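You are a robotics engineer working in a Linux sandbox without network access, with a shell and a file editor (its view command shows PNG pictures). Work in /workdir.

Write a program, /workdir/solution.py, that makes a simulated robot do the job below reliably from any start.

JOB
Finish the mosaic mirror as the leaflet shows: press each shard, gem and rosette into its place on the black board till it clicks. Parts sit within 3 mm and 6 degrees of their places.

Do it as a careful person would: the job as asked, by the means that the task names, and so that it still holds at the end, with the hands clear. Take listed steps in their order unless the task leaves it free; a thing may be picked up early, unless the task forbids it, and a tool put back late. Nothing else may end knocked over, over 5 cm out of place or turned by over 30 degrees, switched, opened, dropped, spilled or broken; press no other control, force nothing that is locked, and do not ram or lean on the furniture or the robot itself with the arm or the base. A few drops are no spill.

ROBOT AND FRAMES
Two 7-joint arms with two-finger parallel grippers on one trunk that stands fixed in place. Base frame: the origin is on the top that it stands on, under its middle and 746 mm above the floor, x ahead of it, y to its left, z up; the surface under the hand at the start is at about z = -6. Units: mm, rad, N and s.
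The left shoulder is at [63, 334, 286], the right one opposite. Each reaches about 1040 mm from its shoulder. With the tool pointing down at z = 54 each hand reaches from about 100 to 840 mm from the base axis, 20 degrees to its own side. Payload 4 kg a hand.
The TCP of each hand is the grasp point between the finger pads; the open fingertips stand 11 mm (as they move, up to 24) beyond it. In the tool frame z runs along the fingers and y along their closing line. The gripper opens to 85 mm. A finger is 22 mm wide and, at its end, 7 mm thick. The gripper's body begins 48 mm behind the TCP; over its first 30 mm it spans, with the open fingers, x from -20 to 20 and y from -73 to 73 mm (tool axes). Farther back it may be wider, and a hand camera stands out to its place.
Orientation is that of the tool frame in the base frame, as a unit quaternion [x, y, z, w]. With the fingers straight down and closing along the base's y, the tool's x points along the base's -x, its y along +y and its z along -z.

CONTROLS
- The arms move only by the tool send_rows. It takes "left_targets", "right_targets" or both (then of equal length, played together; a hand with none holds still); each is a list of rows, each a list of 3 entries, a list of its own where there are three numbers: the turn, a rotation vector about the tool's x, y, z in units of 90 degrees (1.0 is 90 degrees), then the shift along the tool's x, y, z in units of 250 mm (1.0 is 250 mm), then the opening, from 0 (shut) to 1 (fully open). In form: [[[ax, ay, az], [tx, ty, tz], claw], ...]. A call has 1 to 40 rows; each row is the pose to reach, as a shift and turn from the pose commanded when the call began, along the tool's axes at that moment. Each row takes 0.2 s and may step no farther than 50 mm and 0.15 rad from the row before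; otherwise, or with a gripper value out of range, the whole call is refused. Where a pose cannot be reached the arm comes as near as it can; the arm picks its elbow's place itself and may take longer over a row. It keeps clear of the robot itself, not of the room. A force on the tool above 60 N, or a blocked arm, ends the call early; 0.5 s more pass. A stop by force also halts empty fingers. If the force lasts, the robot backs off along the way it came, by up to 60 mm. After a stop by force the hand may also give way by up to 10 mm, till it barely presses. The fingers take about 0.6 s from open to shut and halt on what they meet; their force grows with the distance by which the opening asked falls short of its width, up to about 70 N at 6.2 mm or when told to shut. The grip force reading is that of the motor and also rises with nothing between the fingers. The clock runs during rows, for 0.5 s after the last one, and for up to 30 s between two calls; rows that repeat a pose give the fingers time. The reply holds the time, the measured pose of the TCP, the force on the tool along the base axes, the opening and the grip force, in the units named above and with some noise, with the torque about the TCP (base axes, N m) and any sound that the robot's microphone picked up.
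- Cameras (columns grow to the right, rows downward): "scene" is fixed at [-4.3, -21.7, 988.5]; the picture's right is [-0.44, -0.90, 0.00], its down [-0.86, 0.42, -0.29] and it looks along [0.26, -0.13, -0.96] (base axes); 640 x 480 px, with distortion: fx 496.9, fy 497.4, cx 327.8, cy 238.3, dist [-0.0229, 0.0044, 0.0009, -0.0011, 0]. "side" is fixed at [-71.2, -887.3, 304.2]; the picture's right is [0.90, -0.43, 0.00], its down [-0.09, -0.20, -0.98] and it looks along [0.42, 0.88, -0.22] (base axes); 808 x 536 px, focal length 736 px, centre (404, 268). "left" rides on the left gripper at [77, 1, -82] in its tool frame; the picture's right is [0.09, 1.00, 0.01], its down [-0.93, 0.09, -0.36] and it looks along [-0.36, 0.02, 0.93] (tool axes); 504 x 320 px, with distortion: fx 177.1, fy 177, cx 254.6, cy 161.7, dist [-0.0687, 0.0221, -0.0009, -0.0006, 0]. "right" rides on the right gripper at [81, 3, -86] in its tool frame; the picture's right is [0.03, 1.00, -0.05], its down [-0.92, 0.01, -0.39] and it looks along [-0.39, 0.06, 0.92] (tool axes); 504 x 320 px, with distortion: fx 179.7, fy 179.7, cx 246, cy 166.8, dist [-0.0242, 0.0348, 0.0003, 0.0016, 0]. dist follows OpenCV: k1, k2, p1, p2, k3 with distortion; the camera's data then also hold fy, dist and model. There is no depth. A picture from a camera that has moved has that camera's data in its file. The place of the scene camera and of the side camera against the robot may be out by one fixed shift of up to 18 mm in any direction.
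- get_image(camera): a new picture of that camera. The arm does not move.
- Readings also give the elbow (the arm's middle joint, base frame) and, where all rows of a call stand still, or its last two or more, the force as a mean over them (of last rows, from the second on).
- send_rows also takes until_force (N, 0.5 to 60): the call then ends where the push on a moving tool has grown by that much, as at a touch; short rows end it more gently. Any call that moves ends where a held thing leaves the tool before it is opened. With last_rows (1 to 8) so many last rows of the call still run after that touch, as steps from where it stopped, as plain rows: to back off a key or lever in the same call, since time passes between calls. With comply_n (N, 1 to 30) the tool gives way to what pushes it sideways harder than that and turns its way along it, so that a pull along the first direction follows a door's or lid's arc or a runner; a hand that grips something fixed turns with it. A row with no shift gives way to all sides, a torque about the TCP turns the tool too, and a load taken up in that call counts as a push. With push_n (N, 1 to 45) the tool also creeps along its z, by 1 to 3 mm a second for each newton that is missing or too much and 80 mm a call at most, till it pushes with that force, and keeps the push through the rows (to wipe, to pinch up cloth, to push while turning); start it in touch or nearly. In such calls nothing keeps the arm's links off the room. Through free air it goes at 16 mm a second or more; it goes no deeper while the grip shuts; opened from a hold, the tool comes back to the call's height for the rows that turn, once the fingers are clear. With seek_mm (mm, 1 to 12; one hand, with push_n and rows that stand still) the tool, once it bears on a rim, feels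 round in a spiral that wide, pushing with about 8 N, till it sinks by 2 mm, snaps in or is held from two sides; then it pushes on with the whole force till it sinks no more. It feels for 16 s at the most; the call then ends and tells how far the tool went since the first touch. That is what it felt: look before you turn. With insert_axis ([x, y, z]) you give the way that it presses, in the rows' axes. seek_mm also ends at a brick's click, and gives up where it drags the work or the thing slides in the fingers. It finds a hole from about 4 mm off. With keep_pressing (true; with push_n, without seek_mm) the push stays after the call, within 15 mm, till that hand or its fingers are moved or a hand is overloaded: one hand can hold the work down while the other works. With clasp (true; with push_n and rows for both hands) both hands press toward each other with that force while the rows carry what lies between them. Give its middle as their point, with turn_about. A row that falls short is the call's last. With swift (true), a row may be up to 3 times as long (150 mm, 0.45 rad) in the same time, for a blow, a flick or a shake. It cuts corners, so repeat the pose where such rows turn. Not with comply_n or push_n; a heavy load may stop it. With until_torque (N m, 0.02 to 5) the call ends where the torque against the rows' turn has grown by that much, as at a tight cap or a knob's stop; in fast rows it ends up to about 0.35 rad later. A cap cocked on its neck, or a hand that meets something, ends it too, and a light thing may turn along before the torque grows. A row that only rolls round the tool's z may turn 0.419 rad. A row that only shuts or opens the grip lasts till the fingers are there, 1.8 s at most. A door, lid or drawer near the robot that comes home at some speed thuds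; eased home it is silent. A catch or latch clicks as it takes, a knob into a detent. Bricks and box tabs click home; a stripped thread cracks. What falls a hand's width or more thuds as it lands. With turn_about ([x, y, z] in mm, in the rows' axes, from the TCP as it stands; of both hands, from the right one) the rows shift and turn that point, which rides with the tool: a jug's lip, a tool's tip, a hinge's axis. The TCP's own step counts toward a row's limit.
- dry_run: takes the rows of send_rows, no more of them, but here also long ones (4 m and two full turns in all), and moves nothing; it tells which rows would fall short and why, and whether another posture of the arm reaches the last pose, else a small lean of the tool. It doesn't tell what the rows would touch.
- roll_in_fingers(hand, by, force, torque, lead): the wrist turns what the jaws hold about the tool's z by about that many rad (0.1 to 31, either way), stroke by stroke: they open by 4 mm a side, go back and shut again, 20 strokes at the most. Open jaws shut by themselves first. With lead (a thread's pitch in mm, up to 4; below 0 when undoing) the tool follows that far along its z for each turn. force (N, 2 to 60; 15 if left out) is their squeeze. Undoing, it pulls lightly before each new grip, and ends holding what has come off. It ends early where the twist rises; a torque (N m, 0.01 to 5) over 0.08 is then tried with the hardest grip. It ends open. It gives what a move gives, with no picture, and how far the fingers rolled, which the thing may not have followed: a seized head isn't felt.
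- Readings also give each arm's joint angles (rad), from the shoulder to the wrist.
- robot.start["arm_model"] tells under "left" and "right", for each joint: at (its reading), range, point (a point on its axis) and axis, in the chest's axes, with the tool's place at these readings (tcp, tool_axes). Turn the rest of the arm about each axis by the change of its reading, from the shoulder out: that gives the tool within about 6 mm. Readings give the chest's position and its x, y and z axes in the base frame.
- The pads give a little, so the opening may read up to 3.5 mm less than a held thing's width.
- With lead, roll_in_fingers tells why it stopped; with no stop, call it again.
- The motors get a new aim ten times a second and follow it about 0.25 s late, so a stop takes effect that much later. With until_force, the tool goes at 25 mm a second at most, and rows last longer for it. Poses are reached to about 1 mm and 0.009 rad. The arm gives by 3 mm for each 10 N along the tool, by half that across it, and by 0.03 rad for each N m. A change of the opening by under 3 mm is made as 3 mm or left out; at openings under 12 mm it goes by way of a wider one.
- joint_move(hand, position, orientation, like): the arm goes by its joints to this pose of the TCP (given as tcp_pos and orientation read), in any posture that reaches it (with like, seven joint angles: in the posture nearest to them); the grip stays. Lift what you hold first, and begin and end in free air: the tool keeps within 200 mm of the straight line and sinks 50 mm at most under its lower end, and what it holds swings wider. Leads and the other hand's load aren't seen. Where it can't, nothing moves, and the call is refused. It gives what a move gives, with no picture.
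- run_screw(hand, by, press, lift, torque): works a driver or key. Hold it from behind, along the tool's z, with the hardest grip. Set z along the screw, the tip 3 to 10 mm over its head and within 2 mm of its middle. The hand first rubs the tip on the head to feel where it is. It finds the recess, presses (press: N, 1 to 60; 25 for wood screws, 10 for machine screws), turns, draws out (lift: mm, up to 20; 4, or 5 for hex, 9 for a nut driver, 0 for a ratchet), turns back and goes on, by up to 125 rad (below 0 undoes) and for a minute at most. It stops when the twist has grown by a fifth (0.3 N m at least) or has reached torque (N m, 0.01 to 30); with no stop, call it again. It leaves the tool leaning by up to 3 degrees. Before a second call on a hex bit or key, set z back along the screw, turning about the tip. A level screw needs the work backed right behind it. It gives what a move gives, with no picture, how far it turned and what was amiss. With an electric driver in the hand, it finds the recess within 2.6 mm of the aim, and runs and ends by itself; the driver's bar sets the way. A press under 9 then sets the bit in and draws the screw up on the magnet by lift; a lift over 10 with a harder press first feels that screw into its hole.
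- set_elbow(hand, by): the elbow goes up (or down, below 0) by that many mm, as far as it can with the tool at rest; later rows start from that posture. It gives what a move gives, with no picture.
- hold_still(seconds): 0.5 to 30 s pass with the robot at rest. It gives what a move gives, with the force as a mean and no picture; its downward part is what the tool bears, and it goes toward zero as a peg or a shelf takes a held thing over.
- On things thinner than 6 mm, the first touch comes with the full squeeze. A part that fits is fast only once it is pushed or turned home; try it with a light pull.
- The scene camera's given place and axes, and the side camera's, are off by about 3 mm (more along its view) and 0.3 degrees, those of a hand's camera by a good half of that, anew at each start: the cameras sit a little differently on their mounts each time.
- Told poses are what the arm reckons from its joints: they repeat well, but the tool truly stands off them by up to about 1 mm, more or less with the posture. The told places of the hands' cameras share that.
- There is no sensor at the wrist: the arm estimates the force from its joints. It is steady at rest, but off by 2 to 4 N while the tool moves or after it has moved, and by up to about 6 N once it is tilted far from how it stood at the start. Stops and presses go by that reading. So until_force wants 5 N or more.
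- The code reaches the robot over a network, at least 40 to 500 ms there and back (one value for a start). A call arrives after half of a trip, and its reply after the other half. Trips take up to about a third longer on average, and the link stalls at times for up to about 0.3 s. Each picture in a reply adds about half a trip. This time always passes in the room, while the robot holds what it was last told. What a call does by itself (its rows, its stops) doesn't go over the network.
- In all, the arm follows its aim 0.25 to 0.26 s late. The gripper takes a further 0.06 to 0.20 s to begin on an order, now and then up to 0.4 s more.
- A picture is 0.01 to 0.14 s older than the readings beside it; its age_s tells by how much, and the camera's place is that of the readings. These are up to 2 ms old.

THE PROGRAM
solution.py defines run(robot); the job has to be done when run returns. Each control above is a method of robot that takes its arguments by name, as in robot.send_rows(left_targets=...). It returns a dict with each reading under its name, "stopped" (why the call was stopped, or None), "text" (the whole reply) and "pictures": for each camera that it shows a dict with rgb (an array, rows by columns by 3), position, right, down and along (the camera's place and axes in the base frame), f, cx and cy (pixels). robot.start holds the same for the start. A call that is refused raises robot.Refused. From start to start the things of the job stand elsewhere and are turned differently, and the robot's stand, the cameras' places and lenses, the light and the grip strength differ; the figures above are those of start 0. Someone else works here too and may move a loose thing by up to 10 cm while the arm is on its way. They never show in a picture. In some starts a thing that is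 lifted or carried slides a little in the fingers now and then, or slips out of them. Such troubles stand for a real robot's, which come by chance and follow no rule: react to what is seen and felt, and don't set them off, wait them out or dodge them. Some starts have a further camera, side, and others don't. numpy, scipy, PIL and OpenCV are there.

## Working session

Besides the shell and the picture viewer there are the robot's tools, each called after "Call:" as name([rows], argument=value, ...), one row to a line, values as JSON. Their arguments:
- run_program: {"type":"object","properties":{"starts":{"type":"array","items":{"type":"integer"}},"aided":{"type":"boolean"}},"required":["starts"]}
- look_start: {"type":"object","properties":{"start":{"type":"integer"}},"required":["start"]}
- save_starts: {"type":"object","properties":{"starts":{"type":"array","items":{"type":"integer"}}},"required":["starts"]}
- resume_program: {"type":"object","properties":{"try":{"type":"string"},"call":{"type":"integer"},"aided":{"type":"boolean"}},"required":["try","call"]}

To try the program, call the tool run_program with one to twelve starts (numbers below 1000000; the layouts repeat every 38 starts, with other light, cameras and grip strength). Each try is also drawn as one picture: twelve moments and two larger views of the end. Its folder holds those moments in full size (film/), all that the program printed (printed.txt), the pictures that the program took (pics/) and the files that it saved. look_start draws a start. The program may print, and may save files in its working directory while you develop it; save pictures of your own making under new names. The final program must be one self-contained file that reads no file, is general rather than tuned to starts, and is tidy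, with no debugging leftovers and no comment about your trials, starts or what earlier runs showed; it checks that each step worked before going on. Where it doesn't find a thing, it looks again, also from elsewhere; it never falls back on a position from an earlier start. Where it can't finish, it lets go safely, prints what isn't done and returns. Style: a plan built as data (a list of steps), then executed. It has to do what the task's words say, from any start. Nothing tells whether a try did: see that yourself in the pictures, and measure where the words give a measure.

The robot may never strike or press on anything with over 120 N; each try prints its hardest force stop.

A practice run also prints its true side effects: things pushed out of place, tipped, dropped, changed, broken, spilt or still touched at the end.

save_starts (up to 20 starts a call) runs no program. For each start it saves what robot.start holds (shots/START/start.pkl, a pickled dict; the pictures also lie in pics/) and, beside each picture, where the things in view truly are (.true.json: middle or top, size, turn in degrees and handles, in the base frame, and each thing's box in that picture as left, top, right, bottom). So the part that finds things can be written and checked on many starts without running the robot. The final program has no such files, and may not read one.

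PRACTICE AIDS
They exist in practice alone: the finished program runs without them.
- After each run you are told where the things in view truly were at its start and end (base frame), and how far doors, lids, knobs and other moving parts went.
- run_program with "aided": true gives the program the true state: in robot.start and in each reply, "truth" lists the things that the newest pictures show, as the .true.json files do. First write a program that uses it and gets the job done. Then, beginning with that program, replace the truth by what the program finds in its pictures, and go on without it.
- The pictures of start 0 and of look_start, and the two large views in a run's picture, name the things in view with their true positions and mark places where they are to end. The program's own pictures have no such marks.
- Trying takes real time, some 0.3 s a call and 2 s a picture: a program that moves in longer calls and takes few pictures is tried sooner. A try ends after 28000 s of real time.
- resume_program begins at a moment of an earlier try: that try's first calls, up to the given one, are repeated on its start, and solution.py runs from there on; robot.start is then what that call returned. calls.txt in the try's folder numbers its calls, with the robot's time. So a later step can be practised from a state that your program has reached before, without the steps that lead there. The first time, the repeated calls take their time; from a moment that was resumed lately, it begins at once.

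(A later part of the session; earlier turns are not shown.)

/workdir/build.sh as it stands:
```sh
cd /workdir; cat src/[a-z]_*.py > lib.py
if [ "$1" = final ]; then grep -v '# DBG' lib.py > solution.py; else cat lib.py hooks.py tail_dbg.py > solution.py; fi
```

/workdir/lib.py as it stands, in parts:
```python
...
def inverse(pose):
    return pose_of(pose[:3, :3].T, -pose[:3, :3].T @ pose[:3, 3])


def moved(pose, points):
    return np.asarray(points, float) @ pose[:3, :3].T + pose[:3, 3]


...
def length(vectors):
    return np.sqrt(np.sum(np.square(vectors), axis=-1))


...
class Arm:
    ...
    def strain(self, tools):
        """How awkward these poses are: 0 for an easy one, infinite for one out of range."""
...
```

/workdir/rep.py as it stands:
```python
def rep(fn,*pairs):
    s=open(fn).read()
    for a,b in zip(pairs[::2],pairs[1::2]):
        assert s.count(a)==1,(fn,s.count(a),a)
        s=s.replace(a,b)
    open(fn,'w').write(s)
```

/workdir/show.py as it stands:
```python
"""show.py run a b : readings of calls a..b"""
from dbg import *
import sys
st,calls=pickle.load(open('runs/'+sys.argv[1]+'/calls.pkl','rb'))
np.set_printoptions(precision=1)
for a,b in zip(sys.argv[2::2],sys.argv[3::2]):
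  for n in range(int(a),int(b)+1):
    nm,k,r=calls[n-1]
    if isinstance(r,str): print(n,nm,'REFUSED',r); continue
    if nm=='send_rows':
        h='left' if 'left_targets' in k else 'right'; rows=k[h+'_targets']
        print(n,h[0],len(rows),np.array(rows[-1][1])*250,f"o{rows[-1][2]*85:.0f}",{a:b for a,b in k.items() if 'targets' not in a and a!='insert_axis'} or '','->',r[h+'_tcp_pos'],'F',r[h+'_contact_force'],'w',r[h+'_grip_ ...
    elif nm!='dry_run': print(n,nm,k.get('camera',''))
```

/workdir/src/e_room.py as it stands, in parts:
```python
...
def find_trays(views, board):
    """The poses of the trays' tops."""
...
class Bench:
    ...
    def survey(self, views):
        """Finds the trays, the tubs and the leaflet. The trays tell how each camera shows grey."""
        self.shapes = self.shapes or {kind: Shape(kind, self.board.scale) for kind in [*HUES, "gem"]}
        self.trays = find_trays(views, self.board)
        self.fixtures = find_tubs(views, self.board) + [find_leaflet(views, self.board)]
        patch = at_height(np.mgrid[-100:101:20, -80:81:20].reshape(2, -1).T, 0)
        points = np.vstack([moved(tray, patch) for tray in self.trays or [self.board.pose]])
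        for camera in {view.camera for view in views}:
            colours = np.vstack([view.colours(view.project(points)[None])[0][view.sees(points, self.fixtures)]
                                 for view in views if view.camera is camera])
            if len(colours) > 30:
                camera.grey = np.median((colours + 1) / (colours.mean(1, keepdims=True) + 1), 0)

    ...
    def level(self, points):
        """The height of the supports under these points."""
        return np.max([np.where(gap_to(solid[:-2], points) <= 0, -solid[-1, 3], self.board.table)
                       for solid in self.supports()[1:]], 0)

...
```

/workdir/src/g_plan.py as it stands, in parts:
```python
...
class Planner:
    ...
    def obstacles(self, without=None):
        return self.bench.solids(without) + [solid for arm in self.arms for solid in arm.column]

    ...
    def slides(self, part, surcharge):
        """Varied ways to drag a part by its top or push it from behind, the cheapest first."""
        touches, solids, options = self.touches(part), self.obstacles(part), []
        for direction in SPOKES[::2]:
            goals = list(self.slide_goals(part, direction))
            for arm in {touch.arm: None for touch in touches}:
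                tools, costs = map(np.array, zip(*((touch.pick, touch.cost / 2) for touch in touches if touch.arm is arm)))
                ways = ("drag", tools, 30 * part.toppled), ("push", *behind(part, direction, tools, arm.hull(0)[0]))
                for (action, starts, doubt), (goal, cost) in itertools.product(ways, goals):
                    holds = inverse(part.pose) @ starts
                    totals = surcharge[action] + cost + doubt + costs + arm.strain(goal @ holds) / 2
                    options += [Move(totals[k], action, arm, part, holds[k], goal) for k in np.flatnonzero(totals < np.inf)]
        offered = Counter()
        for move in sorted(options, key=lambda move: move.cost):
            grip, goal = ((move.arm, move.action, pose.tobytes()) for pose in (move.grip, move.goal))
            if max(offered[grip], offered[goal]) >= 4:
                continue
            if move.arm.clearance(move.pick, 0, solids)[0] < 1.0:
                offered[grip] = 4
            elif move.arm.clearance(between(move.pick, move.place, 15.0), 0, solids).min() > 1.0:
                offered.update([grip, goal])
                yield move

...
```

View /workdir/v/o.png

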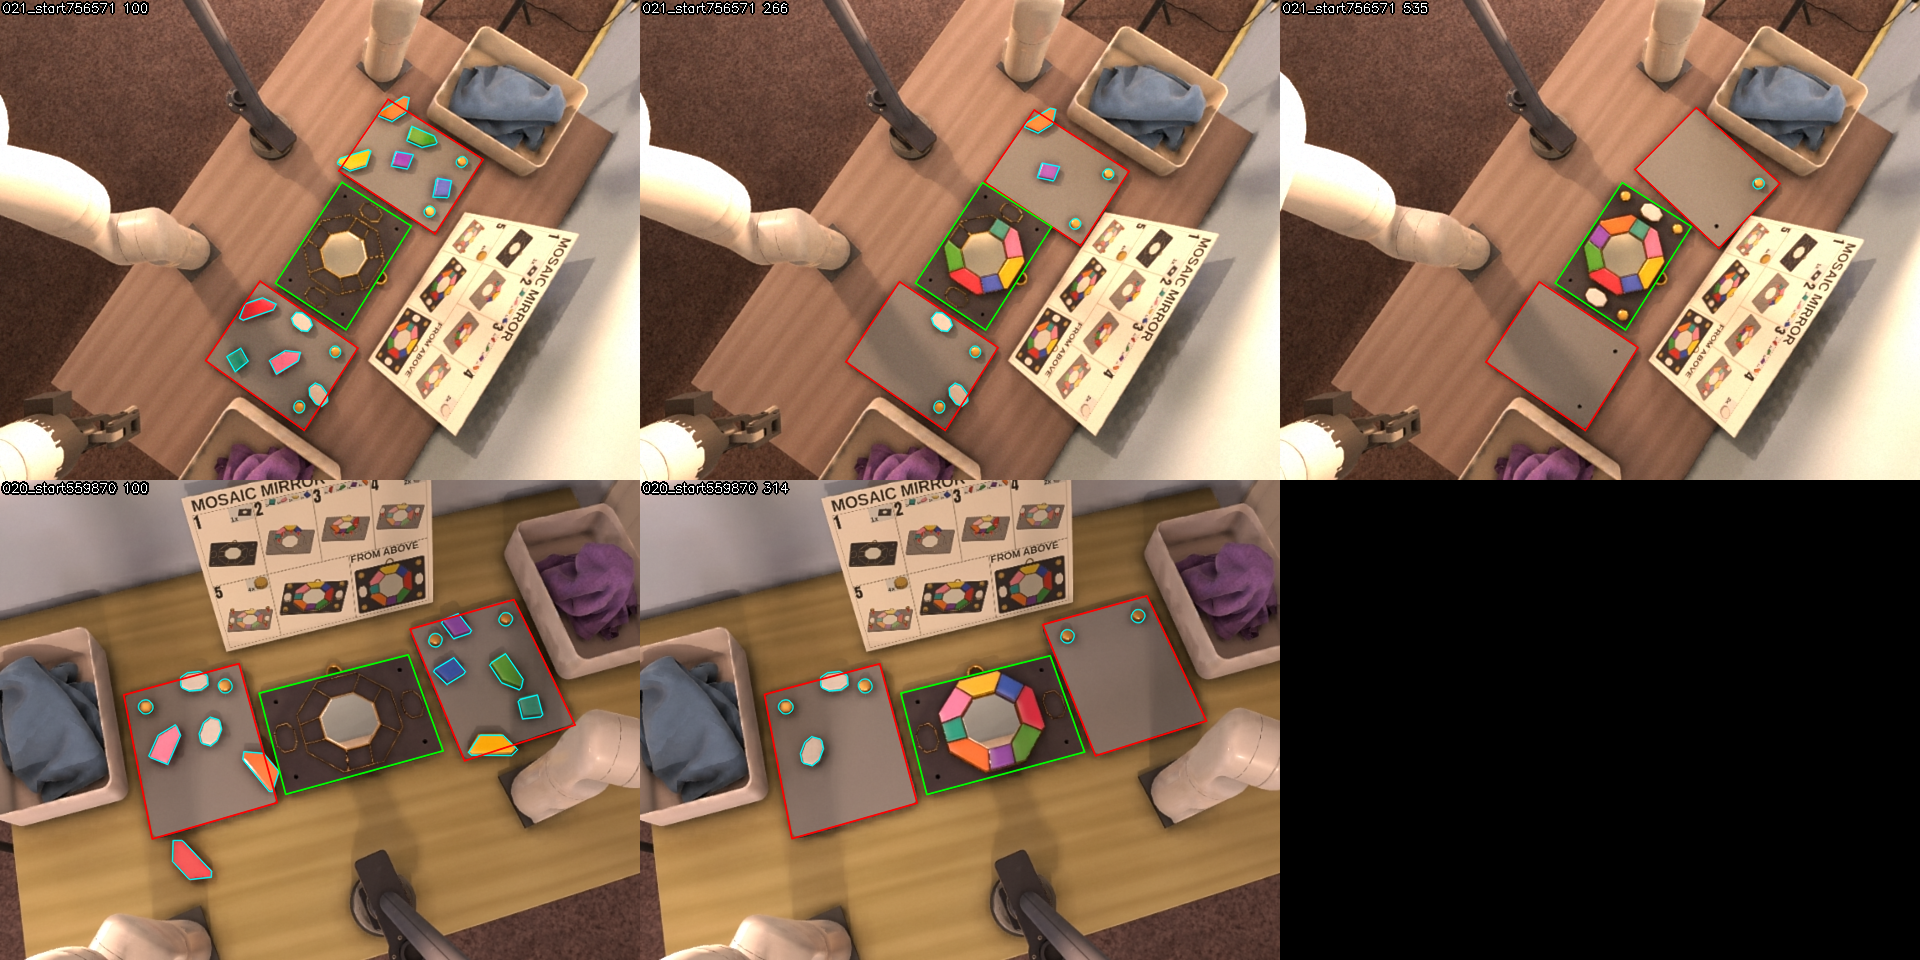

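```bash
cd /workdir; for r in 018_start75 020_start559870 021_start756571 022_start539058; do echo $r; grep -E "drag|push|lay" runs/$r/log.txt; done; python show.py 021_start756571 199 206 | cut -c1-160;  python show.py 021_start756571 488 495 | cut -c1-160; cat t39.py; for p in 017 018 019 020 021 022; do python t39.py $p; done
```

```text
018_start75
[73] == teal drag left [387.7 358.6   9.5] s0.88 tilt0.00 lean0.00 c5.9
[235] == red lay left [171.7 387.6   5.2] s0.56 tilt0.20 lean0.76 c9.8
020_start559870
[73] == teal drag left [ 206.3 -394.5   12. ] s0.78 tilt0.00 lean0.25 c7.8
021_start756571
[199] == green drag right [259.7 252.1  15.7] s0.73 tilt0.00 lean0.00 c7.1
[435] == rosette lay left [429.  121.6  14. ] s0.78 tilt0.77 lean0.79 c5.9
[488] == rosette drag left [403.5 267.7  14.1] s0.78 tilt0.77 lean0.77 c37.6
022_start539058
[74] == teal drag left [ 185.  -392.8   19.9] s0.99 tilt0.00 lean0.60 c11.1
[323] == green drag left [384.2 276.2  19.9] s0.89 tilt0.00 lean0.00 c6.0
201 r 6 [ 0.9 -0.1 -0.3] o0  -> [259.4, 252.3, 77.7] F [-1.0, 0.3, -0.1] w 0.0 35.9  
202 r 3 [-0.3  0.2 20.1] o0  -> [260.5, 252.1, 58.1] F [-1.5, -0.2, -1.5] w 0.0 36.3  
203 r 6 [ 0.3 -0.8 20.5] o0 {'until_force': 5} -> [259.4, 252.5, 47.4] F [0.2, 0.0, -1.0] w 0.0 36.2 stopped in row 5 (right hand): the force on the tool change
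204 r 20 [-51.7  39.4   0. ] o0 {'push_n': 10} -> [320.7, 230.0, 47.4] F [0.1, 0.8, 10.4] w 0.0 34.8  
205 r 3 [  0.1   0.3 -30. ] o0  -> [319.7, 227.4, 68.8] F [-0.9, 0.6, -1.4] w 0.0 35.8  
490 l 19 [  9.7   1.1 -10.4] o0  -> [403.5, 267.9, 85.0] F [-0.7, 0.3, 0.6] w 0.0 32.2  
491 l 3 [ 0.1  0.  27.1] o0  -> [404.0, 268.1, 58.0] F [0.5, -1.0, 1.1] w 0.0 32.3  
492 l 6 [ 0.1  0.6 20.1] o0 {'until_force': 5} -> [403.9, 267.3, 46.4] F [-0.6, 0.0, 2.1] w 0.0 32.3 stopped in row 5 (left hand): the force on the tool changed
493 l 20 [ 32.7 -56.2  -0.2] o0 {'push_n': 10} -> [468.7, 267.4, 38.1] F [0.1, -0.7, 1.2] w 0.0 31.8  
494 l 3 [  0.1  -0.1 -30. ] o0  -> [468.5, 267.5, 68.5] F [1.4, 0.5, 1.0] w 0.0 32.4  
from dbg import *
import re,sys
for d in sorted(sum([glob.glob('runs/'+p+'*') for p in sys.argv[1:]],[])):
    L=[l for l in open(d+'/log.txt') if '==' in l and ' drag ' in l]
    if not L: continue
    run=d.split('/')[1]; st,calls=pickle.load(open(d+'/calls.pkl','rb')); EV=sorted(events(run,'inspect')+events(run,'locate'),key=lambda e:e['n'])
    for l in L:
        n=int(l[1:l.index(']')]); kind=l.split()[2]; h=l.split()[4]
        i=next((i for i in range(n,min(n+9,len(calls))) if calls[i][1].get('push_n')==10),None)
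        if i is None: continue
        t0,t1=tool_of(calls[i-1][2],h),tool_of(calls[i][2],h); p0=[e for e in EV if e['n']<=n and e['name']=='inspect'][-1]['after'][2].middle
        e=next(e for e in EV if e['n']>i and (e['name']=='locate' or e['result']))
        p1=min((p.middle for p in e['after'][0].loose if p.shape.kind==kind),key=lambda m:length(m-p0))
        print(run,kind,h[0],'z',round(p0[2]-e['after'][0].board.table),'lean',t0[2,:2],'tool',(t1-t0)[:2,3].round(),'part',(p1-p0)[:2].round(),'F',calls[i][2][h+'_contact_force'])
017_start44 yellow l z 8 lean [ 0. -0.] tool [-13.  13.] part [-14.  14.] F [1.7, 1.0, 10.9]
017_start57 red r z 16 lean [-0. -0.] tool [-36.  17.] part [-35.  16.] F [2.4, -0.2, 7.9]
017_start71 yellow r z 8 lean [0. 0.] tool [-18.   9.] part [-19.   7.] F [0.9, -1.3, 8.5]
018_start46 pink l z 20 lean [0. 0.] tool [ 36. -15.] part [ 36. -14.] F [-1.2, 1.5, 9.0]
018_start48 green r z 18 lean [-0.  0.] tool [28. 26.] part [27. 27.] F [-1.2, -3.1, 10.2]
018_start56 red r z 7 lean [ 0.   -0.39] tool [-46.  50.] part [-46.  43.] F [-0.3, -4.6, 8.0]
018_start75 teal l z 19 lean [-0. -0.] tool [  1. -19.] part [ -0. -19.] F [-0.1, 6.2, 10.2]
020_start167484 red r z 7 lean [ 0.21 -0.35] tool [-48.  51.] part [-48.  48.] F [2.6, -2.2, 9.4]
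020_start559870 teal l z 19 lean [0.24 0.  ] tool [13.  8.] part [13. 12.] F [-0.8, -1.1, 10.3]
020_start94 red r z 7 lean [ 0.21 -0.35] tool [-38.  21.] part [-38.  19.] F [0.3, -0.2, 8.5]
020_start982284 red r z 7 lean [0.41 0.  ] tool [27. 31.] part [27. 30.] F [0.4, -2.8, 10.0]
021_start117064 pink r z 21 lean [ 0. -0.] tool [ 1. 20.] part [ 1. 19.] F [-1.4, -2.2, 8.6]
021_start117064 green r z 21 lean [0.   0.01] tool [ 14. -10.] part [ 13. -13.] F [-1.9, 5.0, 7.8]
021_start2846 yellow r z 8 lean [-0. -0.] tool [-20.   2.] part [-21.   1.] F [1.6, 0.7, 8.9]
021_start35480 teal l z 20 lean [0.41 0.  ] tool [-10.   8.] part [-11.  13.] F [1.8, -2.5, 12.9]
021_start35480 teal l z 20 lean [0.41 0.  ] tool [ 4. 10.] part [ 3. 15.] F [2.2, -2.2, 11.8]
021_start35480 red r z 13 lean [ 0.25 -0.01] tool [-19.   4.] part [-15.  -2.] F [1.5, 0.0, 6.9]
021_start485591 red r z 7 lean [0.41 0.  ] tool [ 13. -24.] part [ 14. -33.] F [-0.7, 3.6, 14.3]
021_start539058 teal l z 20 lean [0.41 0.  ] tool [-14.   8.] part [0. 0.] F [2.2, -4.2, 9.2]
021_start539058 teal l z 20 lean [0.41 0.  ] tool [34. 10.] part [-8. -1.] F [-0.7, -0.3, 1.0]
021_start539058 teal l z 20 lean [0.41 0.  ] tool [-8. 10.] part [0. 1.] F [1.8, -5.7, 11.3]
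021_start539058 teal l z 20 lean [ 0.41 -0.  ] tool [-8. 11.] part [0. 0.] F [2.5, -5.5, 11.6]
021_start539058 teal l z 20 lean [0.56 0.01] tool [-21.  31.] part [ 0. -1.] F [-0.3, -0.7, 0.4]
021_start539058 teal l z 20 lean [ 0.56 -0.  ] tool [-22.  32.] part [2. 3.] F [-2.1, -1.3, 1.0]
021_start539058 teal l z 20 lean [0.41 0.  ] tool [-9. 11.] part [-0.  2.] F [0.8, -4.4, 10.1]
022_start167484 red l z 7 lean [ 0.35 -0.2 ] tool [-51. 118.] part [-50. 118.] F [0.6, -3.3, 9.6]
022_start539058 teal l z 20 lean [0.56 0.  ] tool [-19.  31.] part [ 4. -4.] F [0.8, -1.2, 0.6]
022_start539058 green l z 20 lean [0.   0.01] tool [ -5. -18.] part [-0. -0.] F [0.3, 3.4, 10.6]Traceback (most recent call last):
  File "/workdir/t39.py", line 12, in <module>
    e=next(e for e in EV if e['n']>i and (e['name']=='locate' or e['result']))
StopIteration
```

```bash
cd /workdir; cat src/a_kit.py | sed -n 1,274p
```

```text
"""Finishes the mosaic mirror: finds the board and the parts, then presses each part home in the leaflet's order.

Lengths are in mm and angles in rad. A pose is a 4 x 4 matrix. A solid is a convex body, given by its planes:
rows [nx, ny, nz, d] with n . x + d <= 0 inside.
"""
import heapq
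import itertools
import re
from collections import Counter
from contextlib import suppress
from dataclasses import dataclass, field, replace

import cv2
import numpy as np
from scipy.optimize import linear_sum_assignment, linprog
from scipy.spatial.transform import Rotation

# ---------------------------------------------------------------- the kit, at its nominal size

# The board's frame lies on its face, in the middle of the mirror, with y toward the hanger.
SHARDS = {
    "yellow": [(-21.8, 55.9), (21.6, 55.9), (43.3, 86.7), (38.1, 91.9), (-38.1, 91.9), (-46.6, 83.3)],
    "blue": [(24.7, 54.4), (54.1, 24.9), (78.7, 51.2), (45.7, 84.2)],
    "red": [(55.9, 21.9), (55.9, -21.7), (84.6, -45.3), (91.9, -38.1), (91.9, 38.1), (81.1, 48.9)],
    "green": [(54.3, -24.8), (24.0, -55.1), (19.9, -91.9), (38.1, -91.9), (82.2, -47.7)],
    "purple": [(20.5, -55.9), (-21.1, -55.9), (-28.4, -91.9), (16.5, -91.9)],
    "orange": [(-24.3, -54.8), (-55.0, -24.1), (-91.9, -23.8), (-91.9, -38.1), (-38.1, -91.9), (-31.8, -91.9)],
    "teal": [(-55.9, -20.7), (-55.9, 20.5), (-91.9, 15.7), (-91.9, -20.4)],
    "pink": [(-55.1, 24.0), (-24.8, 54.2), (-49.0, 80.9), (-91.9, 38.1), (-91.9, 19.1)],
}
GEM = [(-11.6, -17), (11.6, -17), (25.2, -8.7), (25.2, 8.7), (11.6, 17), (-11.6, 17), (-25.2, 8.7), (-25.2, -8.7)]
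ROSETTE_PROFILE = [(11.8, 0.0), (12.7, 1.0), (12.7, 10.0), (11.0, 12.8), (6.5, 14.5)]
ROSETTE_TILTS = (0.0, 0.77, np.pi / 2, np.pi)  # out of a hole: on its pin, on pin and rim, on its side, on its face
PETALS, PIN_RADIUS, PIN_LENGTH = 12, 3.7, 8.4
PART_HEIGHT, BEVEL, CHAMFER = 16.0, 1.8, 2.0
BOARD_SIZE = (306.0, 208.0, 14.0)
TRAY_SIZE = (292.0, 233.3, 12.4)
MIRROR_APOTHEM, MIRROR_HEIGHT = 55.2, 4.9
RING_APOTHEM, RIM_HEIGHT, RIM_GAP = 93.6, 3.5, 1.7
GEM_X, HOLE_X, HOLE_Y, HOLE_RADIUS = 126.0, 126.0, 77.0, 4.4
HUES = {"red": 0, "orange": 26, "yellow": 56, "green": 112, "teal": 180, "blue": 232, "purple": 270,
        "pink": 340, "rosette": 44}


# ---------------------------------------------------------------- geometry

def pose_of(rotation, position):
    pose = np.eye(4)
    pose[:3, :3], pose[:3, 3] = rotation, position
    return pose


def shift(x=0.0, y=0.0, z=0.0):
    return pose_of(np.eye(3), (x, y, z))


def turn(x=0.0, y=0.0, z=0.0):
    """The pose that turns by this rotation vector."""
    return pose_of(cv2.Rodrigues(np.array([x, y, z], float))[0], 0.0)


def twist(motion):
    """The pose for a shift and a rotation vector."""
    return shift(*motion[:3]) @ turn(*motion[3:])


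def untwist(pose):
    return np.concatenate([pose[:3, 3], Rotation.from_matrix(pose[:3, :3]).as_rotvec()])


def inverse(pose):
    return pose_of(pose[:3, :3].T, -pose[:3, :3].T @ pose[:3, 3])


def moved(pose, points):
    return np.asarray(points, float) @ pose[:3, :3].T + pose[:3, 3]


def yaw_of(pose):
    return np.arctan2(pose[1, 0], pose[0, 0])


def tilt_of(pose):
    return np.arccos(np.clip(pose[2, 2], -1, 1))


def level_axes(pose):
    """The frame that has this pose's y axis, and whose z axis points up as far as it can."""
    x = unit(np.cross(pose[:3, 1], (0, 0, 1)))
    return pose_of(np.column_stack([x, pose[:3, 1], np.cross(x, pose[:3, 1])]), pose[:3, 3])


def wrapped(angle):
    return (angle + np.pi) % (2 * np.pi) - np.pi


def length(vectors):
    return np.sqrt(np.sum(np.square(vectors), axis=-1))


def unit(vectors):
    return vectors / np.maximum(length(vectors), 1e-9)[..., None]


def heading(angles):
    return np.stack([np.cos(angles), np.sin(angles)], -1)


def at_height(points, z):
    points = np.asarray(points, float)
    return np.concatenate([points, np.full(points.shape[:-1] + (1,), z)], -1)


def polygon(apothem, corners):
    return heading((np.arange(corners) + 0.5) * 2 * np.pi / corners) * apothem / np.cos(np.pi / corners)


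def rectangle(size_x, size_y):
    return np.array([(-1, -1), (1, -1), (1, 1), (-1, 1)]) * (size_x / 2, size_y / 2)


def side_normals(outline):
    """The outward normals of a counter-clockwise outline."""
    return unit(np.roll(outline, -1, 0) - outline)[:, ::-1] * (1, -1)


def grown(outline, by):
    after = side_normals(outline)
    before = np.roll(after, 1, 0)
    return outline + by * (before + after) / (1 + np.sum(before * after, 1))[:, None]


def sides(outline):
    return list(zip(outline, np.roll(outline, -1, 0)))


def along_lines(lines, spacing, margin=0.0):
    """Points spread along line segments, and the segments' directions there."""
    points, directions = [], []
    for a, b in lines:
        span = length(b - a)
        count = max(1, int(round((span - 2 * margin) / spacing)))
        steps = margin + (np.arange(count) + 0.5) / count * (span - 2 * margin)
        points.append(a + steps[:, None] * (b - a) / span)
        directions.append(np.tile((b - a) / span, (count, 1)))
    return np.concatenate(points), np.concatenate(directions)


def prism(outline, low, high):
    normals = side_normals(outline)
    walls = np.column_stack([normals, np.zeros(len(normals)), -np.sum(normals * outline, 1)])
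    return np.vstack([walls, (0, 0, -1, low), (0, 0, 1, -high)])


def box(low, high):
    return np.vstack([np.column_stack([-np.eye(3), low]), np.column_stack([np.eye(3), np.negative(high)])])


def placed(solid, pose):
    return solid @ inverse(pose)


def gap_to(solid, points):
    """About how far points are from a solid; negative inside."""
    return np.max(points @ solid[:, :3].T + solid[:, 3], axis=-1)


def gap_to_any(solids, points, most=25.0):
    """How far each point is from the nearest of the solids, up to some distance."""
    flat = points.reshape(-1, 3).T
    gaps = np.full(flat.shape[1], most)
    low, high = flat.min(1), flat.max(1)
    for solid in solids:
        if np.max(np.minimum(solid[:, :3] * low, solid[:, :3] * high).sum(1) + solid[:, 3]) < most:
            near = np.flatnonzero(solid[-1, :3] @ flat + solid[-1, 3] < most)
            gaps[near] = np.minimum(gaps[near], np.max(solid[:, :3] @ flat[:, near] + solid[:, 3:], axis=0))
    return gaps.reshape(points.shape[:-1])


def hidden_by(solids, eye, points, margin):
    """Which points have one of the solids, grown by the margin, between them and the eye."""
    hidden = np.zeros(points.shape[:-1], bool)
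    for solid in solids:
        start = solid[:, :3] @ eye + solid[:, 3] - margin
        rate = (points - eye) @ solid[:, :3].T
        rate[rate == 0] = 1e-9
        crossing = -start / rate
        hidden |= np.where(rate < 0, crossing, 0).max(-1) < np.where(rate > 0, crossing, 1).min(-1)
    return hidden


class Shape:
    """A kind of part. Its frame lies on its underside; the fingers close along y."""

    def __init__(self, kind, scale):
        self.kind, self.scale = kind, scale
        if kind == "rosette":
            rings = [(polygon(radius, 32), z) for radius, z in ROSETTE_PROFILE]
            seats = [shift(x, y) for y in (HOLE_Y, -HOLE_Y) for x in (-HOLE_X, HOLE_X)]
            folds = PETALS
        else:
            if kind == "gem":
                outline, folds = np.array(GEM), 2
                seats = [shift(x) @ turn(z=np.pi / 2) for x in (-GEM_X, GEM_X)]
            else:
                cell, folds = np.array(SHARDS[kind]), 1
                inner = cell[1] - cell[0]
                angle = round(np.arctan2(inner[1], inner[0]) / (np.pi / 4)) * np.pi / 4
                seats = [shift(*cell[:2].mean(0)) @ turn(z=angle) @ shift(y=18.0)]
                outline = moved(inverse(seats[0]), at_height(cell, 0))[:, :2]
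            rings = [(grown(outline, -CHAMFER), 0.0), (outline, CHAMFER), (outline, PART_HEIGHT - BEVEL),
                     (grown(outline, -BEVEL), PART_HEIGHT)]
        self.seats = [pose_of(seat[:3, :3], seat[:3, 3] * scale) for seat in seats]
        self.symmetries = [turn(z=2 * np.pi * k / folds) for k in range(folds)]
        self.rings = np.array([at_height(ring, z) for ring, z in rings]) * scale
        self.vertices = self.rings.reshape(-1, 3)
        self.outline = self.rings[1, :, :2]
        self.width = np.ptp(self.outline[:, 1])
        self.wall, self.height = self.rings[2, 0, 2], self.rings[-1, 0, 2]
        moments = cv2.moments(self.outline.astype(np.float32))
        self.middle = np.array([moments["m10"] / moments["m00"], moments["m01"] / moments["m00"], self.height / 2])
        self.radius = length(self.outline).max()
        self.solid = prism(self.outline, 0, self.height)
        self.pin = PIN_LENGTH * scale if kind == "rosette" else 0.0
        self.pin_vertices = np.vstack([at_height(polygon(PIN_RADIUS * scale, 12), z) for z in (0, -self.pin)])
        self.pin_solid = prism(polygon(PIN_RADIUS * scale, 12), -self.pin, 0)
        more = self.pin_vertices if self.pin else along_lines(sides(self.rings[0]) + sides(self.rings[-1]), 3.0)[0]
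        self.skin = np.vstack([self.vertices, more])
        tilts = [turn(y=tilt) for tilt in (ROSETTE_TILTS if self.pin else [0.0])]
        self.rests = [shift(z=-moved(tilt, self.skin)[:, 2].min()) @ tilt for tilt in tilts]

    def alike(self, pose, other, distance, angle):
        """Whether two poses of this part are the same, within a distance and an angle."""
        off = inverse(pose) @ other
        likeness = max(np.trace((off @ symmetry)[:3, :3]) for symmetry in self.symmetries)
        return length(off[:3, 3]) < distance and likeness > 1 + 2 * np.cos(angle)

    def creases(self, eye):
        """The edges between two faces that both look at the eye, which is given in the part's frame."""
        if self.pin:
            return []
        foot, shoulder, top = self.rings[1:]
        outward = at_height(side_normals(self.outline), 0)
        wall = np.sum(outward * unit(eye - shoulder), 1) > 0.2
        bevel = np.sum(unit(outward + (0, 0, 1)) * unit(eye - shoulder), 1) > 0.5
        upward = unit(eye - self.middle)[2]
        lines = []
        for i in range(len(foot)):
            j = (i + 1) % len(foot)
            options = [(wall[i] and wall[j], foot[j], shoulder[j]), (wall[i] and bevel[i], shoulder[i], shoulder[j]),
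                       (bevel[i] and upward > 0.2, top[i], top[j]), (wall[i] and upward < -0.2, foot[i], foot[j])]
            lines += [(a, b) for seen, a, b in options if seen]
        return lines


# ---------------------------------------------------------------- the hand's shape

FULL_OPENING = 85.0


def tip_depth(opening):
    """How far the fingertips stand beyond the TCP: they swing on links."""
    return np.sqrt(57.15 ** 2 - (opening / 2 - 5.1) ** 2) - 32.6


def gripper_boxes(opening):
    """Four boxes for the fingertips, four for the links and two for the palm: (low, high) in the tool's frame."""
    half, tip = opening / 2, tip_depth(opening)
    one_side = [((-11, half, tip - 38), (11, half + 7.5, tip)),
                ((-8, half + 7, tip - 40), (8, half + 14, tip - 12)),
                ((-14, half, tip - 52), (14, half + 28, tip - 38)),
                ((-20, 0.7 * half, -78), (20, half + 33, tip - 50))]
    fingers = [((x0, a, z0), (x1, b, z1)) for (x0, y0, z0), (x1, y1, z1) in one_side for a, b in ((y0, y1), (-y1, -y0))]
    return fingers + [((-20, -67, -110), (20, 67, -48)), ((-38, -43, -150), (38, 43, -70))]
```

```bash
cd /workdir; cat src/c_parts.py
```

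```text
# ---------------------------------------------------------------- the parts in pictures

SPOKES = heading(np.arange(32) * np.pi / 16)


@dataclass(eq=False)
class Sighting:
    shape: Shape
    pose: np.ndarray
    score: float = 0.0
    pressed: bool = False

    @property
    def middle(self):
        return moved(self.pose, self.shape.middle)

    @property
    def toppled(self):
        return self.shape.kind == "rosette" and tilt_of(self.pose) > 0.3

    @property
    def solid(self):
        return placed(self.shape.solid, self.pose)

    def is_over(self, points):
        return any(length((point - self.middle)[:2]) < 6 for point in points)


def best_of(sightings):
    return max(sightings, key=lambda sighting: sighting.score)


def outline_in(view, shape, pose):
    return cv2.convexHull(view.project(moved(pose, shape.vertices)).astype(np.float32))[:, 0]


def ring_colour(view, hull, *sizes):
    """The usual colour along larger or smaller copies of an outline."""
    pixels = along_lines(sides(hull), 3.0)[0]
    rings = pixels.mean(0) + np.array(sizes)[:, None, None] * (pixels - pixels.mean(0))
    return np.median(view.colours(rings), (0, 1))


def contour(view, shape, pose, spacing):
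    """Points of a part that form its outline in a view, and the outline's directions. A toppled rosette shows its pin."""
    def outline(vertices, covers=()):
        hull = cv2.convexHull(view.project(moved(pose, vertices)).astype(np.float32), returnPoints=False)[:, 0]
        lines = np.array(along_lines(sides(vertices[hull]), spacing))
        return lines[:, ~hidden_by(covers, moved(inverse(pose), view.eye), lines[0], -0.3)]

    if not Sighting(shape, pose).toppled:
        return outline(shape.vertices)
    return np.hstack([outline(shape.vertices, [shape.pin_solid]), outline(shape.pin_vertices, [shape.solid])])


def edge_marks(view, shape, pose, reach, solids=(), creases=True):
    """Where the view shows the edges of a part that is about at this pose."""
    centre = moved(pose, shape.middle)
    if moved(inverse(view.pose), centre)[2] < 30:
        return Marks()
    zoom = view.pixels_per_mm(centre)
    spacing = max(2.0, 2.0 / zoom)
    points, directions = contour(view, shape, pose, spacing)
    outer = np.ones(len(points), bool)
    lines = shape.creases(moved(inverse(pose), view.eye)) if creases and zoom > 0.8 else []
    if lines:
        more = along_lines(lines, spacing, 1.5)
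        points, directions = np.vstack([points, more[0]]), np.vstack([directions, more[1]])
        outer = np.arange(len(points)) < len(outer)
    seen = view.sees(moved(pose, points), solids)
    if not seen.any():
        return Marks()
    points, directions, outer = points[seen], directions[seen] @ pose[:3, :3].T, outer[seen]
    world = moved(pose, points)
    offsets = np.arange(-2 * reach - 2.5, 2 * reach + 2.6, 0.5)
    colours, gradients = view.profiles(world, directions, offsets)
    step, mean = colours[:, :-2] - colours[:, 2:], cv2.blur(colours, (15, 1))[:, 1:-1]
    own = ring_colour(view, outline_in(view, shape, pose), 0.25, 0.6)
    if shape.kind == "gem":
        inward = step.sum(-1) > 0
    else:
        tint = chroma(colours)
        inward = np.sum((tint[:, :-2] - tint[:, 2:]) * (chroma(own) - tint[:, -2:-1]), -1) > 0
    strength = contrast(step, mean) * np.where(inward | ~outer[:, None], 1.0, 0.4)
    found, strength = peak_offsets(strength, offsets[1:-1], reach)
    broadside = length(np.cross(directions, unit(world - view.eye)))
    weights = np.clip((strength - 0.012) / 0.04, 0, 1) * np.where(outer, 1.0, 0.5) * broadside
    return Marks(points, gradients, np.sum(gradients * world, 1) + found, weights)


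def fit_part(views, shape, pose, leeway, reaches=(3, 1.5, 1), solids=(), axes=np.eye(4)):
    """Fits a part's pose to its edges. The leeway says how freely it may shift along the axes and turn about them."""
    frame = pose_of(axes[:3, :3], moved(pose, shape.middle))
    stiffness, motion, local = 1 / np.square(leeway), np.zeros(6), inverse(frame) @ pose
    for reach in reaches:
        marks = Marks.joined(edge_marks(view, shape, pose, reach, solids, reach < 2) for view in views)
        for _ in range(3):
            misses, slopes = marks.misses(pose), marks.slopes(pose, frame @ shift(*motion[:3]))
            weights = marks.weights / (1 + (misses / (0.5 * reach)) ** 2)
            normal = slopes.T @ (slopes * weights[:, None]) + np.diag(stiffness)
            motion -= np.linalg.solve(normal, slopes.T @ (misses * weights) + stiffness * motion)
            pose = frame @ twist(motion) @ local
    return Sighting(shape, pose, outline_score(views, shape, pose, solids))


def outline_score(views, shape, pose, solids=()):
    """From 0 to about 1: how much of the part's outline the views show at this pose."""
    shown, count = 0.0, 0
    for view in views:
        marks = edge_marks(view, shape, pose, 1.2, solids, False)
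        misses = marks.misses(pose)
        weighted = marks.gradients * (marks.weights / (1 + misses ** 2))[:, None]
        misses -= marks.gradients @ np.linalg.solve(weighted.T @ marks.gradients + 2 * np.eye(3), weighted.T @ misses)
        shown, count = shown + np.sum(marks.weights * np.exp(-0.5 * (misses / 0.7) ** 2)), count + len(misses)
    return shown / max(0.85 * count, 15)


def petal_angle(views, rosette):
    """The angle from a rosette's x axis to its nearest petal."""
    marks = Marks.joined(edge_marks(view, rosette.shape, rosette.pose, 1.2) for view in views)
    outward = np.sum(marks.gradients @ rosette.pose[:3, :2] * unit(marks.points[:, :2]), 1)
    bulges = -marks.weights * outward * np.clip(marks.misses(rosette.pose), -1.2, 1.2)
    return np.angle(np.sum(bulges * np.exp(1j * PETALS * np.arctan2(marks.points[:, 1], marks.points[:, 0])))) / PETALS


def colour_miss(kind, view, hull):
    """How unlike this kind of part the colour inside an outline is: about 1 where it can hardly be."""
    colour = ring_colour(view, hull, 0.25, 0.6)
    tint = chroma(colour / view.camera.grey)
    strength = length(tint)
    if kind == "gem":
        lighter = (colour.min() + 5) / (ring_colour(view, hull, 1.4).min() + 5)
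        return (strength / 0.11) ** 2 + (max(1.45 - lighter, 0) / 0.3) ** 2
    hue = wrapped(np.arctan2(tint[1], tint[0]) - np.radians(HUES[kind]))
    pale, deep = (0.08, 0.2) if kind == "pink" else (0.15, 1.0)
    return (hue / 0.85) ** 2 + (max(pale - strength, 0) / (0.75 * pale)) ** 2 + (max(strength - deep, 0) / 0.15) ** 2


def blobs(view, z, solids):
    """The outlines of patches that stand out by their colour, and could be parts at about this height."""
    rgb = cv2.GaussianBlur(view.rgb, (0, 0), 0.7) / view.camera.grey.astype(np.float32)
    tint, light = chroma(rgb), rgb.mean(-1) / np.median(rgb)
    channels = [(np.log(rgb.min(-1) + 10), 0.1), (np.log(rgb.max(-1) + 10), 0.12)]
    for direction in heading(np.radians([0, 35, 70, 130, 190, 240, 300])).astype(np.float32):
        channels += [(tint @ direction, 0.04), (tint @ direction * light, 0.07)]
    found = {}
    for channel, step in channels:
        for level in np.arange(np.percentile(channel[::4, ::4], 15), channel.max(), step):
            for border in cv2.findContours((channel > level).astype(np.uint8), cv2.RETR_LIST, cv2.CHAIN_APPROX_SIMPLE)[0]:
                area = -cv2.contourArea(border, oriented=True)
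                if area > 35 and area > 0.8 * cv2.contourArea(hull := cv2.convexHull(border)):
                    found[tuple(np.array(cv2.boundingRect(hull)) // 2)] = hull[:, 0].astype(float), area
    rated = []
    for hull, area in found.values():
        place = view.on_level((hull.min(0) + hull.max(0)) / 2, z)[0]
        if (250 < area / view.pixels_per_mm(place) ** 2 < 6500 and -50 < place[0] < 760 and abs(place[1]) < 760
                and view.sees(place[None], solids, margin=-6)[0]):
            pixels, directions = along_lines(sides(hull), 2.0)
            inside, outside = view.colours(pixels + np.array([-1.0, 2.0])[:, None, None] * directions[:, ::-1] * (1, -1))
            rated.append((np.percentile(contrast(inside - outside, (inside + outside) / 2), [15, 40]).mean(), hull, place))
    kept = []
    for rating, hull, place in sorted(rated, key=lambda entry: -entry[0]):
        extent = (hull @ SPOKES.T).max(0)
        if rating > 0.04 and all(np.abs(extent - other).max() > 2 + 4 * view.pixels_per_mm(place) for _, other in kept):
            kept.append((hull, extent))
    return [hull for hull, _ in kept]


def matches(view, hull, shape, rest):
    """The poses, turned about the vertical from a rest pose, whose outlines are like the hull, with their misses."""
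    extent = (hull @ SPOKES.T).max(0) + 0.5
    middle = moved(rest, shape.middle)
    place = view.on_level(extent @ SPOKES / 16, middle[2])[0]
    upright = abs(rest[2, 2]) > 0.99
    yaws = np.arange(0, 2 * np.pi / (len(shape.symmetries) if upright else 1) - 0.01, np.pi / 30)
    poses = np.array([shift(*place) @ turn(z=yaw) @ shift(*-middle) @ rest for yaw in yaws])
    corners = view.project(shape.vertices @ poses[:, :3, :3].transpose(0, 2, 1) + poses[:, None, :3, 3])
    misses = extent - (corners @ SPOKES.T).max(1)
    slides = misses @ SPOKES / 16
    misses = np.sqrt(np.mean((misses - slides @ SPOKES.T) ** 2, 1)) / (view.pixels_per_mm(place) + 0.3)
    best = np.flatnonzero((misses <= np.roll(misses, 1)) & (misses <= np.roll(misses, -1)) & (misses < 2.4))
    return [(misses[k], shift(*view.on_level(view.project(place) + slides[k], place[2])[0] - place) @ poses[k]) for k in best]


def fit_held(view, shape, expected, tool):
    """Finds a part between the pads. The more freely it must have slid there, the better its edges have to show it."""
    frame = pose_of(level_axes(tool)[:3, :3], moved(expected, shape.middle))

    def tried(x, z, pitch, give, doubt):
        start = frame @ shift(x, 0, z) @ turn(y=pitch) @ inverse(frame) @ expected
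        pose = fit_part([view], shape, start, (give[0], 0.3, give[1], 1e-4, give[2], 0.003), (3, 2, 1.5), axes=frame).pose
        outline, marks = (edge_marks(view, shape, pose, 1.5, creases=creases) for creases in (False, True))
        outer = np.arange(len(marks.values)) < len(outline.values)
        shown = marks.weights * np.where(outer, 1, 2) * np.exp(-0.5 * (marks.misses(pose) / 0.9) ** 2)
        endwise = np.abs(unit(marks.gradients @ frame[:3, :2])[:, 0]) > 0.4
        ahead = moved(inverse(frame) @ expected, marks.points)[:, 0] > 0
        groups = [outer & endwise & ahead, outer & endwise & ~ahead, outer & ~endwise] + [~outer] * (not shape.pin)
        slide = untwist(inverse(frame) @ pose @ inverse(expected) @ frame)
        doubt += 0.004 * length(slide[:3]) + 0.02 * max(slide[2], 0) + 0.2 * abs(slide[4])
        return Sighting(shape, pose, np.mean([shown[group].sum() / max(group.sum(), 3) for group in groups]) - doubt)

    options = [tried(0, 0, 0, (0.2, 0.03, 1e-4), 0.0)]
    options += [tried(0, z, 0, (0.2, 2, 1e-4), 0.03) for z in (-2, -5, -8)]
    options += [tried(x, 0, 0, (2, 0.03, 1e-4), 0.06) for x in range(-18, 19, 4)]
    if not shape.pin:
        options += [tried(x, z, pitch, (2, 1, 0.01), 0.14)
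                    for x, z, pitch in itertools.product((-6, 0, 6), (-5, 0), (-0.4, -0.2, 0, 0.2, 0.4))]
    return best_of(options)
```

```bash
cd /workdir; python - <<'E'
from rep import rep
rep('src/g_plan.py','''        """Varied ways to drag a part by its top or push it from behind, the cheapest first."""
        touches, solids, options = self.touches(part), self.obstacles(part), []
''','''        """Varied ways to drag a part by its top or push it from behind, the cheapest first.

        A drag may take along the tray that the part lies on, so there it is the last resort, and short.
        """
        touches, solids, options = self.touches(part), self.obstacles(part), []
        on_tray = self.bench.level(moved(part.pose, part.shape.skin)).max() > self.bench.board.table + 2
''','''                    totals = surcharge[action] + cost + doubt + costs + arm.strain(goal @ holds) / 2
''','''                    upset = length((goal - part.pose)[:3, 3]) ** 2 / 15 * (on_tray and action == "drag")
                    totals = surcharge[action] + cost + doubt + upset + costs + arm.strain(goal @ holds) / 2
''')
rep('src/e_room.py','''        self.trays = find_trays(views, self.board)
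''','''        before, self.trays = self.trays, find_trays(views, self.board)
        for old, new in itertools.product(before, self.trays):
            if length((new - old)[:3, 3]) < 150:
                self.sockets = [moved(new @ inverse(old), hole) if length(hole - old[:3, 3]) < 200 else hole for hole in self.sockets]
''')
E
sh build.sh; cat t33.py; cat t37.py
```

```text
import os; os.environ['OMP_NUM_THREADS']=os.environ['OPENBLAS_NUM_THREADS']='1'
from dbg import *; from tr import *
import sys,time,multiprocessing
def one(a):
    s,seed,amp=a; rng=np.random.default_rng(seed*100+s)
    st=start(s); B=pickle.load(open('benches.pkl','rb'))[s]; t0=time.time(); B.__dict__.setdefault('sockets',[])
    class R: start=st
    arms=[Arm(R,h,[]) for h in('left','right')]
    def park(a): a.aim=a.from_stance([a.outward*.7,262,450,0,0,0]); a.joints=a.joints_along(np.array([-.7,-.12,0,1.51,0,1.75,0]),[a.aim])
    for a in arms: park(a)
    W=shift(*rng.uniform(-12,12,2))@turn(z=rng.uniform(-.03,.03))
    B.board.pose=W@B.board.pose; B.trays=[W@t for t in B.trays]; B.fixtures=[placed(f,W) for f in B.fixtures]
    for p in B.loose: p.pose=W@p.pose
    pl=Planner(B,arms); o=[]
    for k,i in [(k,0) for k in 'teal pink yellow blue red green purple orange gem'.split()]+[('gem',1)]+[('rosette',i) for i in range(4)]:
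        sh=B.shapes[k]
        for p in [p for p in B.loose if p.shape is sh and not sh.pin and amp][:1]:
            for _ in range(30):
                P=shift(*p.pose[:2,3]+heading(rng.uniform(0,7))*rng.uniform(20,amp),0)@turn(z=yaw_of(p.pose)+rng.uniform(-.6,.6))
                lv=B.level(moved(P,sh.skin)); P[2,3]=lv.max()
                if np.ptp(lv)<1 and gap_to_any(pl.obstacles(p)[1:],moved(P,sh.skin)+(0,0,3)).min()>2 and P[0,3]>40 and gap_to(B.board.solids()[0][:-2],moved(P,sh.skin)).min()>0: p.pose=P; break
        for att in range(6):
            parts=[p for p in B.loose if p.shape is sh]
            if not parts: break
            m=None; t1=time.time()
            for n,mv in enumerate(pl.moves(parts,B.board.pose@sh.seats[i],att)):
                L=pl.legs(mv)
                if L:
                    L=L[0]+L[1]+between(mv.place,pl.hover(mv.place,mv.load)); q=mv.arm.joints_along(mv.arm.joints,L)
                    if q is not None: m=mv; break
            if m is None or att==5:
                o.append(f'!!{"NONE" if m is None else "LOOP"} {k} {parts[0].middle.round()}'); pickle.dump((B,k,i),open(f'v/none_{s}_{seed}_{k}.pkl','wb')); B.loose.remove(parts[0]); break
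            for a in arms:
                if a is not m.arm: park(a)
            m.arm.aim,m.arm.joints=L[-1],q
            lean=np.arccos(-m.grip[2,2])
            if m.action!='fit' or lean>.6 or n>10: o.append(f'{k[:3]}:{m.action}/{m.arm.side[0]} l{lean:.1f}'+('S' if abs(m.pick[2,1])>.2 and m.action=='drag' else '')+(f' n{n}' if n else '')+f' c{m.cost:.0f}')
            if m.action=='fit': B.loose.remove(m.part); B.board.seated.append((sh,sh.seats[i])); break
            m.part.pose=B.settled(m.part.shape,m.goal,np.zeros(2))
    return f'{s} {time.time()-t0:.0f}s '+'; '.join(o)
if __name__=='__main__':
    seed,amp=int(sys.argv[1]),int(sys.argv[2])
    with multiprocessing.Pool(os.cpu_count() if os.cpu_count()<5 else 4) as P:
        for r in P.imap(one,[(s,seed,amp) for s in (map(int,sys.argv[3:]) if sys.argv[3:] else range(38))]): print(r,flush=True)
from dbg import *
import sys,time
for n in map(int,sys.argv[2:]):
    e=events(sys.argv[1],'moves',0,n)[-1]
    B=e['args'][0]['bench']; arms=e['args'][0]['arms']; kind=e['args'][1][0].shape.kind
    p=[q for q in B.loose if q.shape.kind==kind][0]
    for a in arms: a.column=[placed(prism(polygon(r,12),l,h),shift(*a.shoulder[:2])) for r,l,h in ((52,-50,130),(63,130,335),(80,335,760))]
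    pl=Planner(B,arms); seat=B.board.pose@p.shape.seats[0]
    print(e['n'],p.middle,np.degrees(yaw_of(p.pose)),tilt_of(p.pose),[a.parked for a in arms],len(pl.touches(p)),[round(gap_to(f,moved(p.pose,p.shape.skin)).min(),1) for f in B.fixtures[:2]+B.supports()[1:2]])
    for m in itertools.islice(pl.moves([p],seat,["drag"]),10):
        print(' ',m.action,m.arm.side,round(m.cost,1),m.arm.stance(m.pick),m.goal[:2,3],bool(pl.legs(m)))
```

```bash
cd /workdir; python - <<'E'
from rep import rep
rep('t33.py',"        for att in range(6):\n","        det=[]\n        for att in range(6):\n","sh.seats[i],att)","sh.seats[i],det)","            m.part.pose=B.settled","            det.append(m.action); m.part.pose=B.settled")
E
nproc; timeout 570 python t33.py 11 0
```

```text
2
0 3s tea:push/l l0.6 c11
1 3s yel:drag/r l0.4 n2 c7
2 2s 
3 3s ora:lay/r l0.6 c9
4 2s 
5 6s pin:push/l l0.0 c9; red:drag/r l0.6 c8; gre:push/l l0.3 c11
6 7s yel:drag/r l0.0 c6
7 7s ora:lay/r l0.8 n21 c12; gem:drag/r l0.0 c6
8 3s pin:push/l l0.0 c11
9 2s 
10 4s gre:push/r l0.0 c10
11 3s 
12 5s red:drag/r l0.4 n2 c9
13 2s 
14 5s pin:push/l l0.3 c9; red:push/r l0.5 n1 c17
15 4s red:lay/r l0.6 n1 c10
16 2s 
17 2s 
18 3s red:drag/r l0.2S c11
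19 5s red:lay/l l0.4 c8
20 2s 
21 3s red:drag/r l0.4 c9
22 5s red:drag/r l0.4 n1 c8
23 2s 
24 3s 
25 5s tea:lay/r l0.0 c6; ros:fit/l l0.4 n12 c4
26 3s 
27 2s 
28 4s 
29 4s gre:lay/r l0.8 c13
30 2s 
31 3s gre:push/r l0.0 c9
32 2s ora:lay/r l0.6 c9
33 6s red:lay/l l0.9 n1 c15
34 4s yel:drag/r l0.0 c6
35 3s ora:drag/l l0.8 n1 c12
36 2s 
37 6s tea:push/l l0.0 c9; red:lay/l l0.8 c12
```

```bash
cd /workdir; (timeout 280 python t33.py 12 100; timeout 280 python t33.py 13 100) | grep -E '!!|c[2-9][0-9]'
```

```text
5 8s gre:drag/l l0.3 c36; pur:push/l l0.3 c16
34 72s red:drag/r l0.3 c9; red:push/r l0.8 n40 c20; red:fit/r l0.8 n5 c17; gem:drag/r l0.4S c9; gem:push/r l0.3 n40 c16; gem:drag/r l0.0 n40 c26; gem:push/r l0.3 n40 c36; gem:drag/r l0.0 n40 c46; !!LOOP gem [ 619. -432.   -0.]
```

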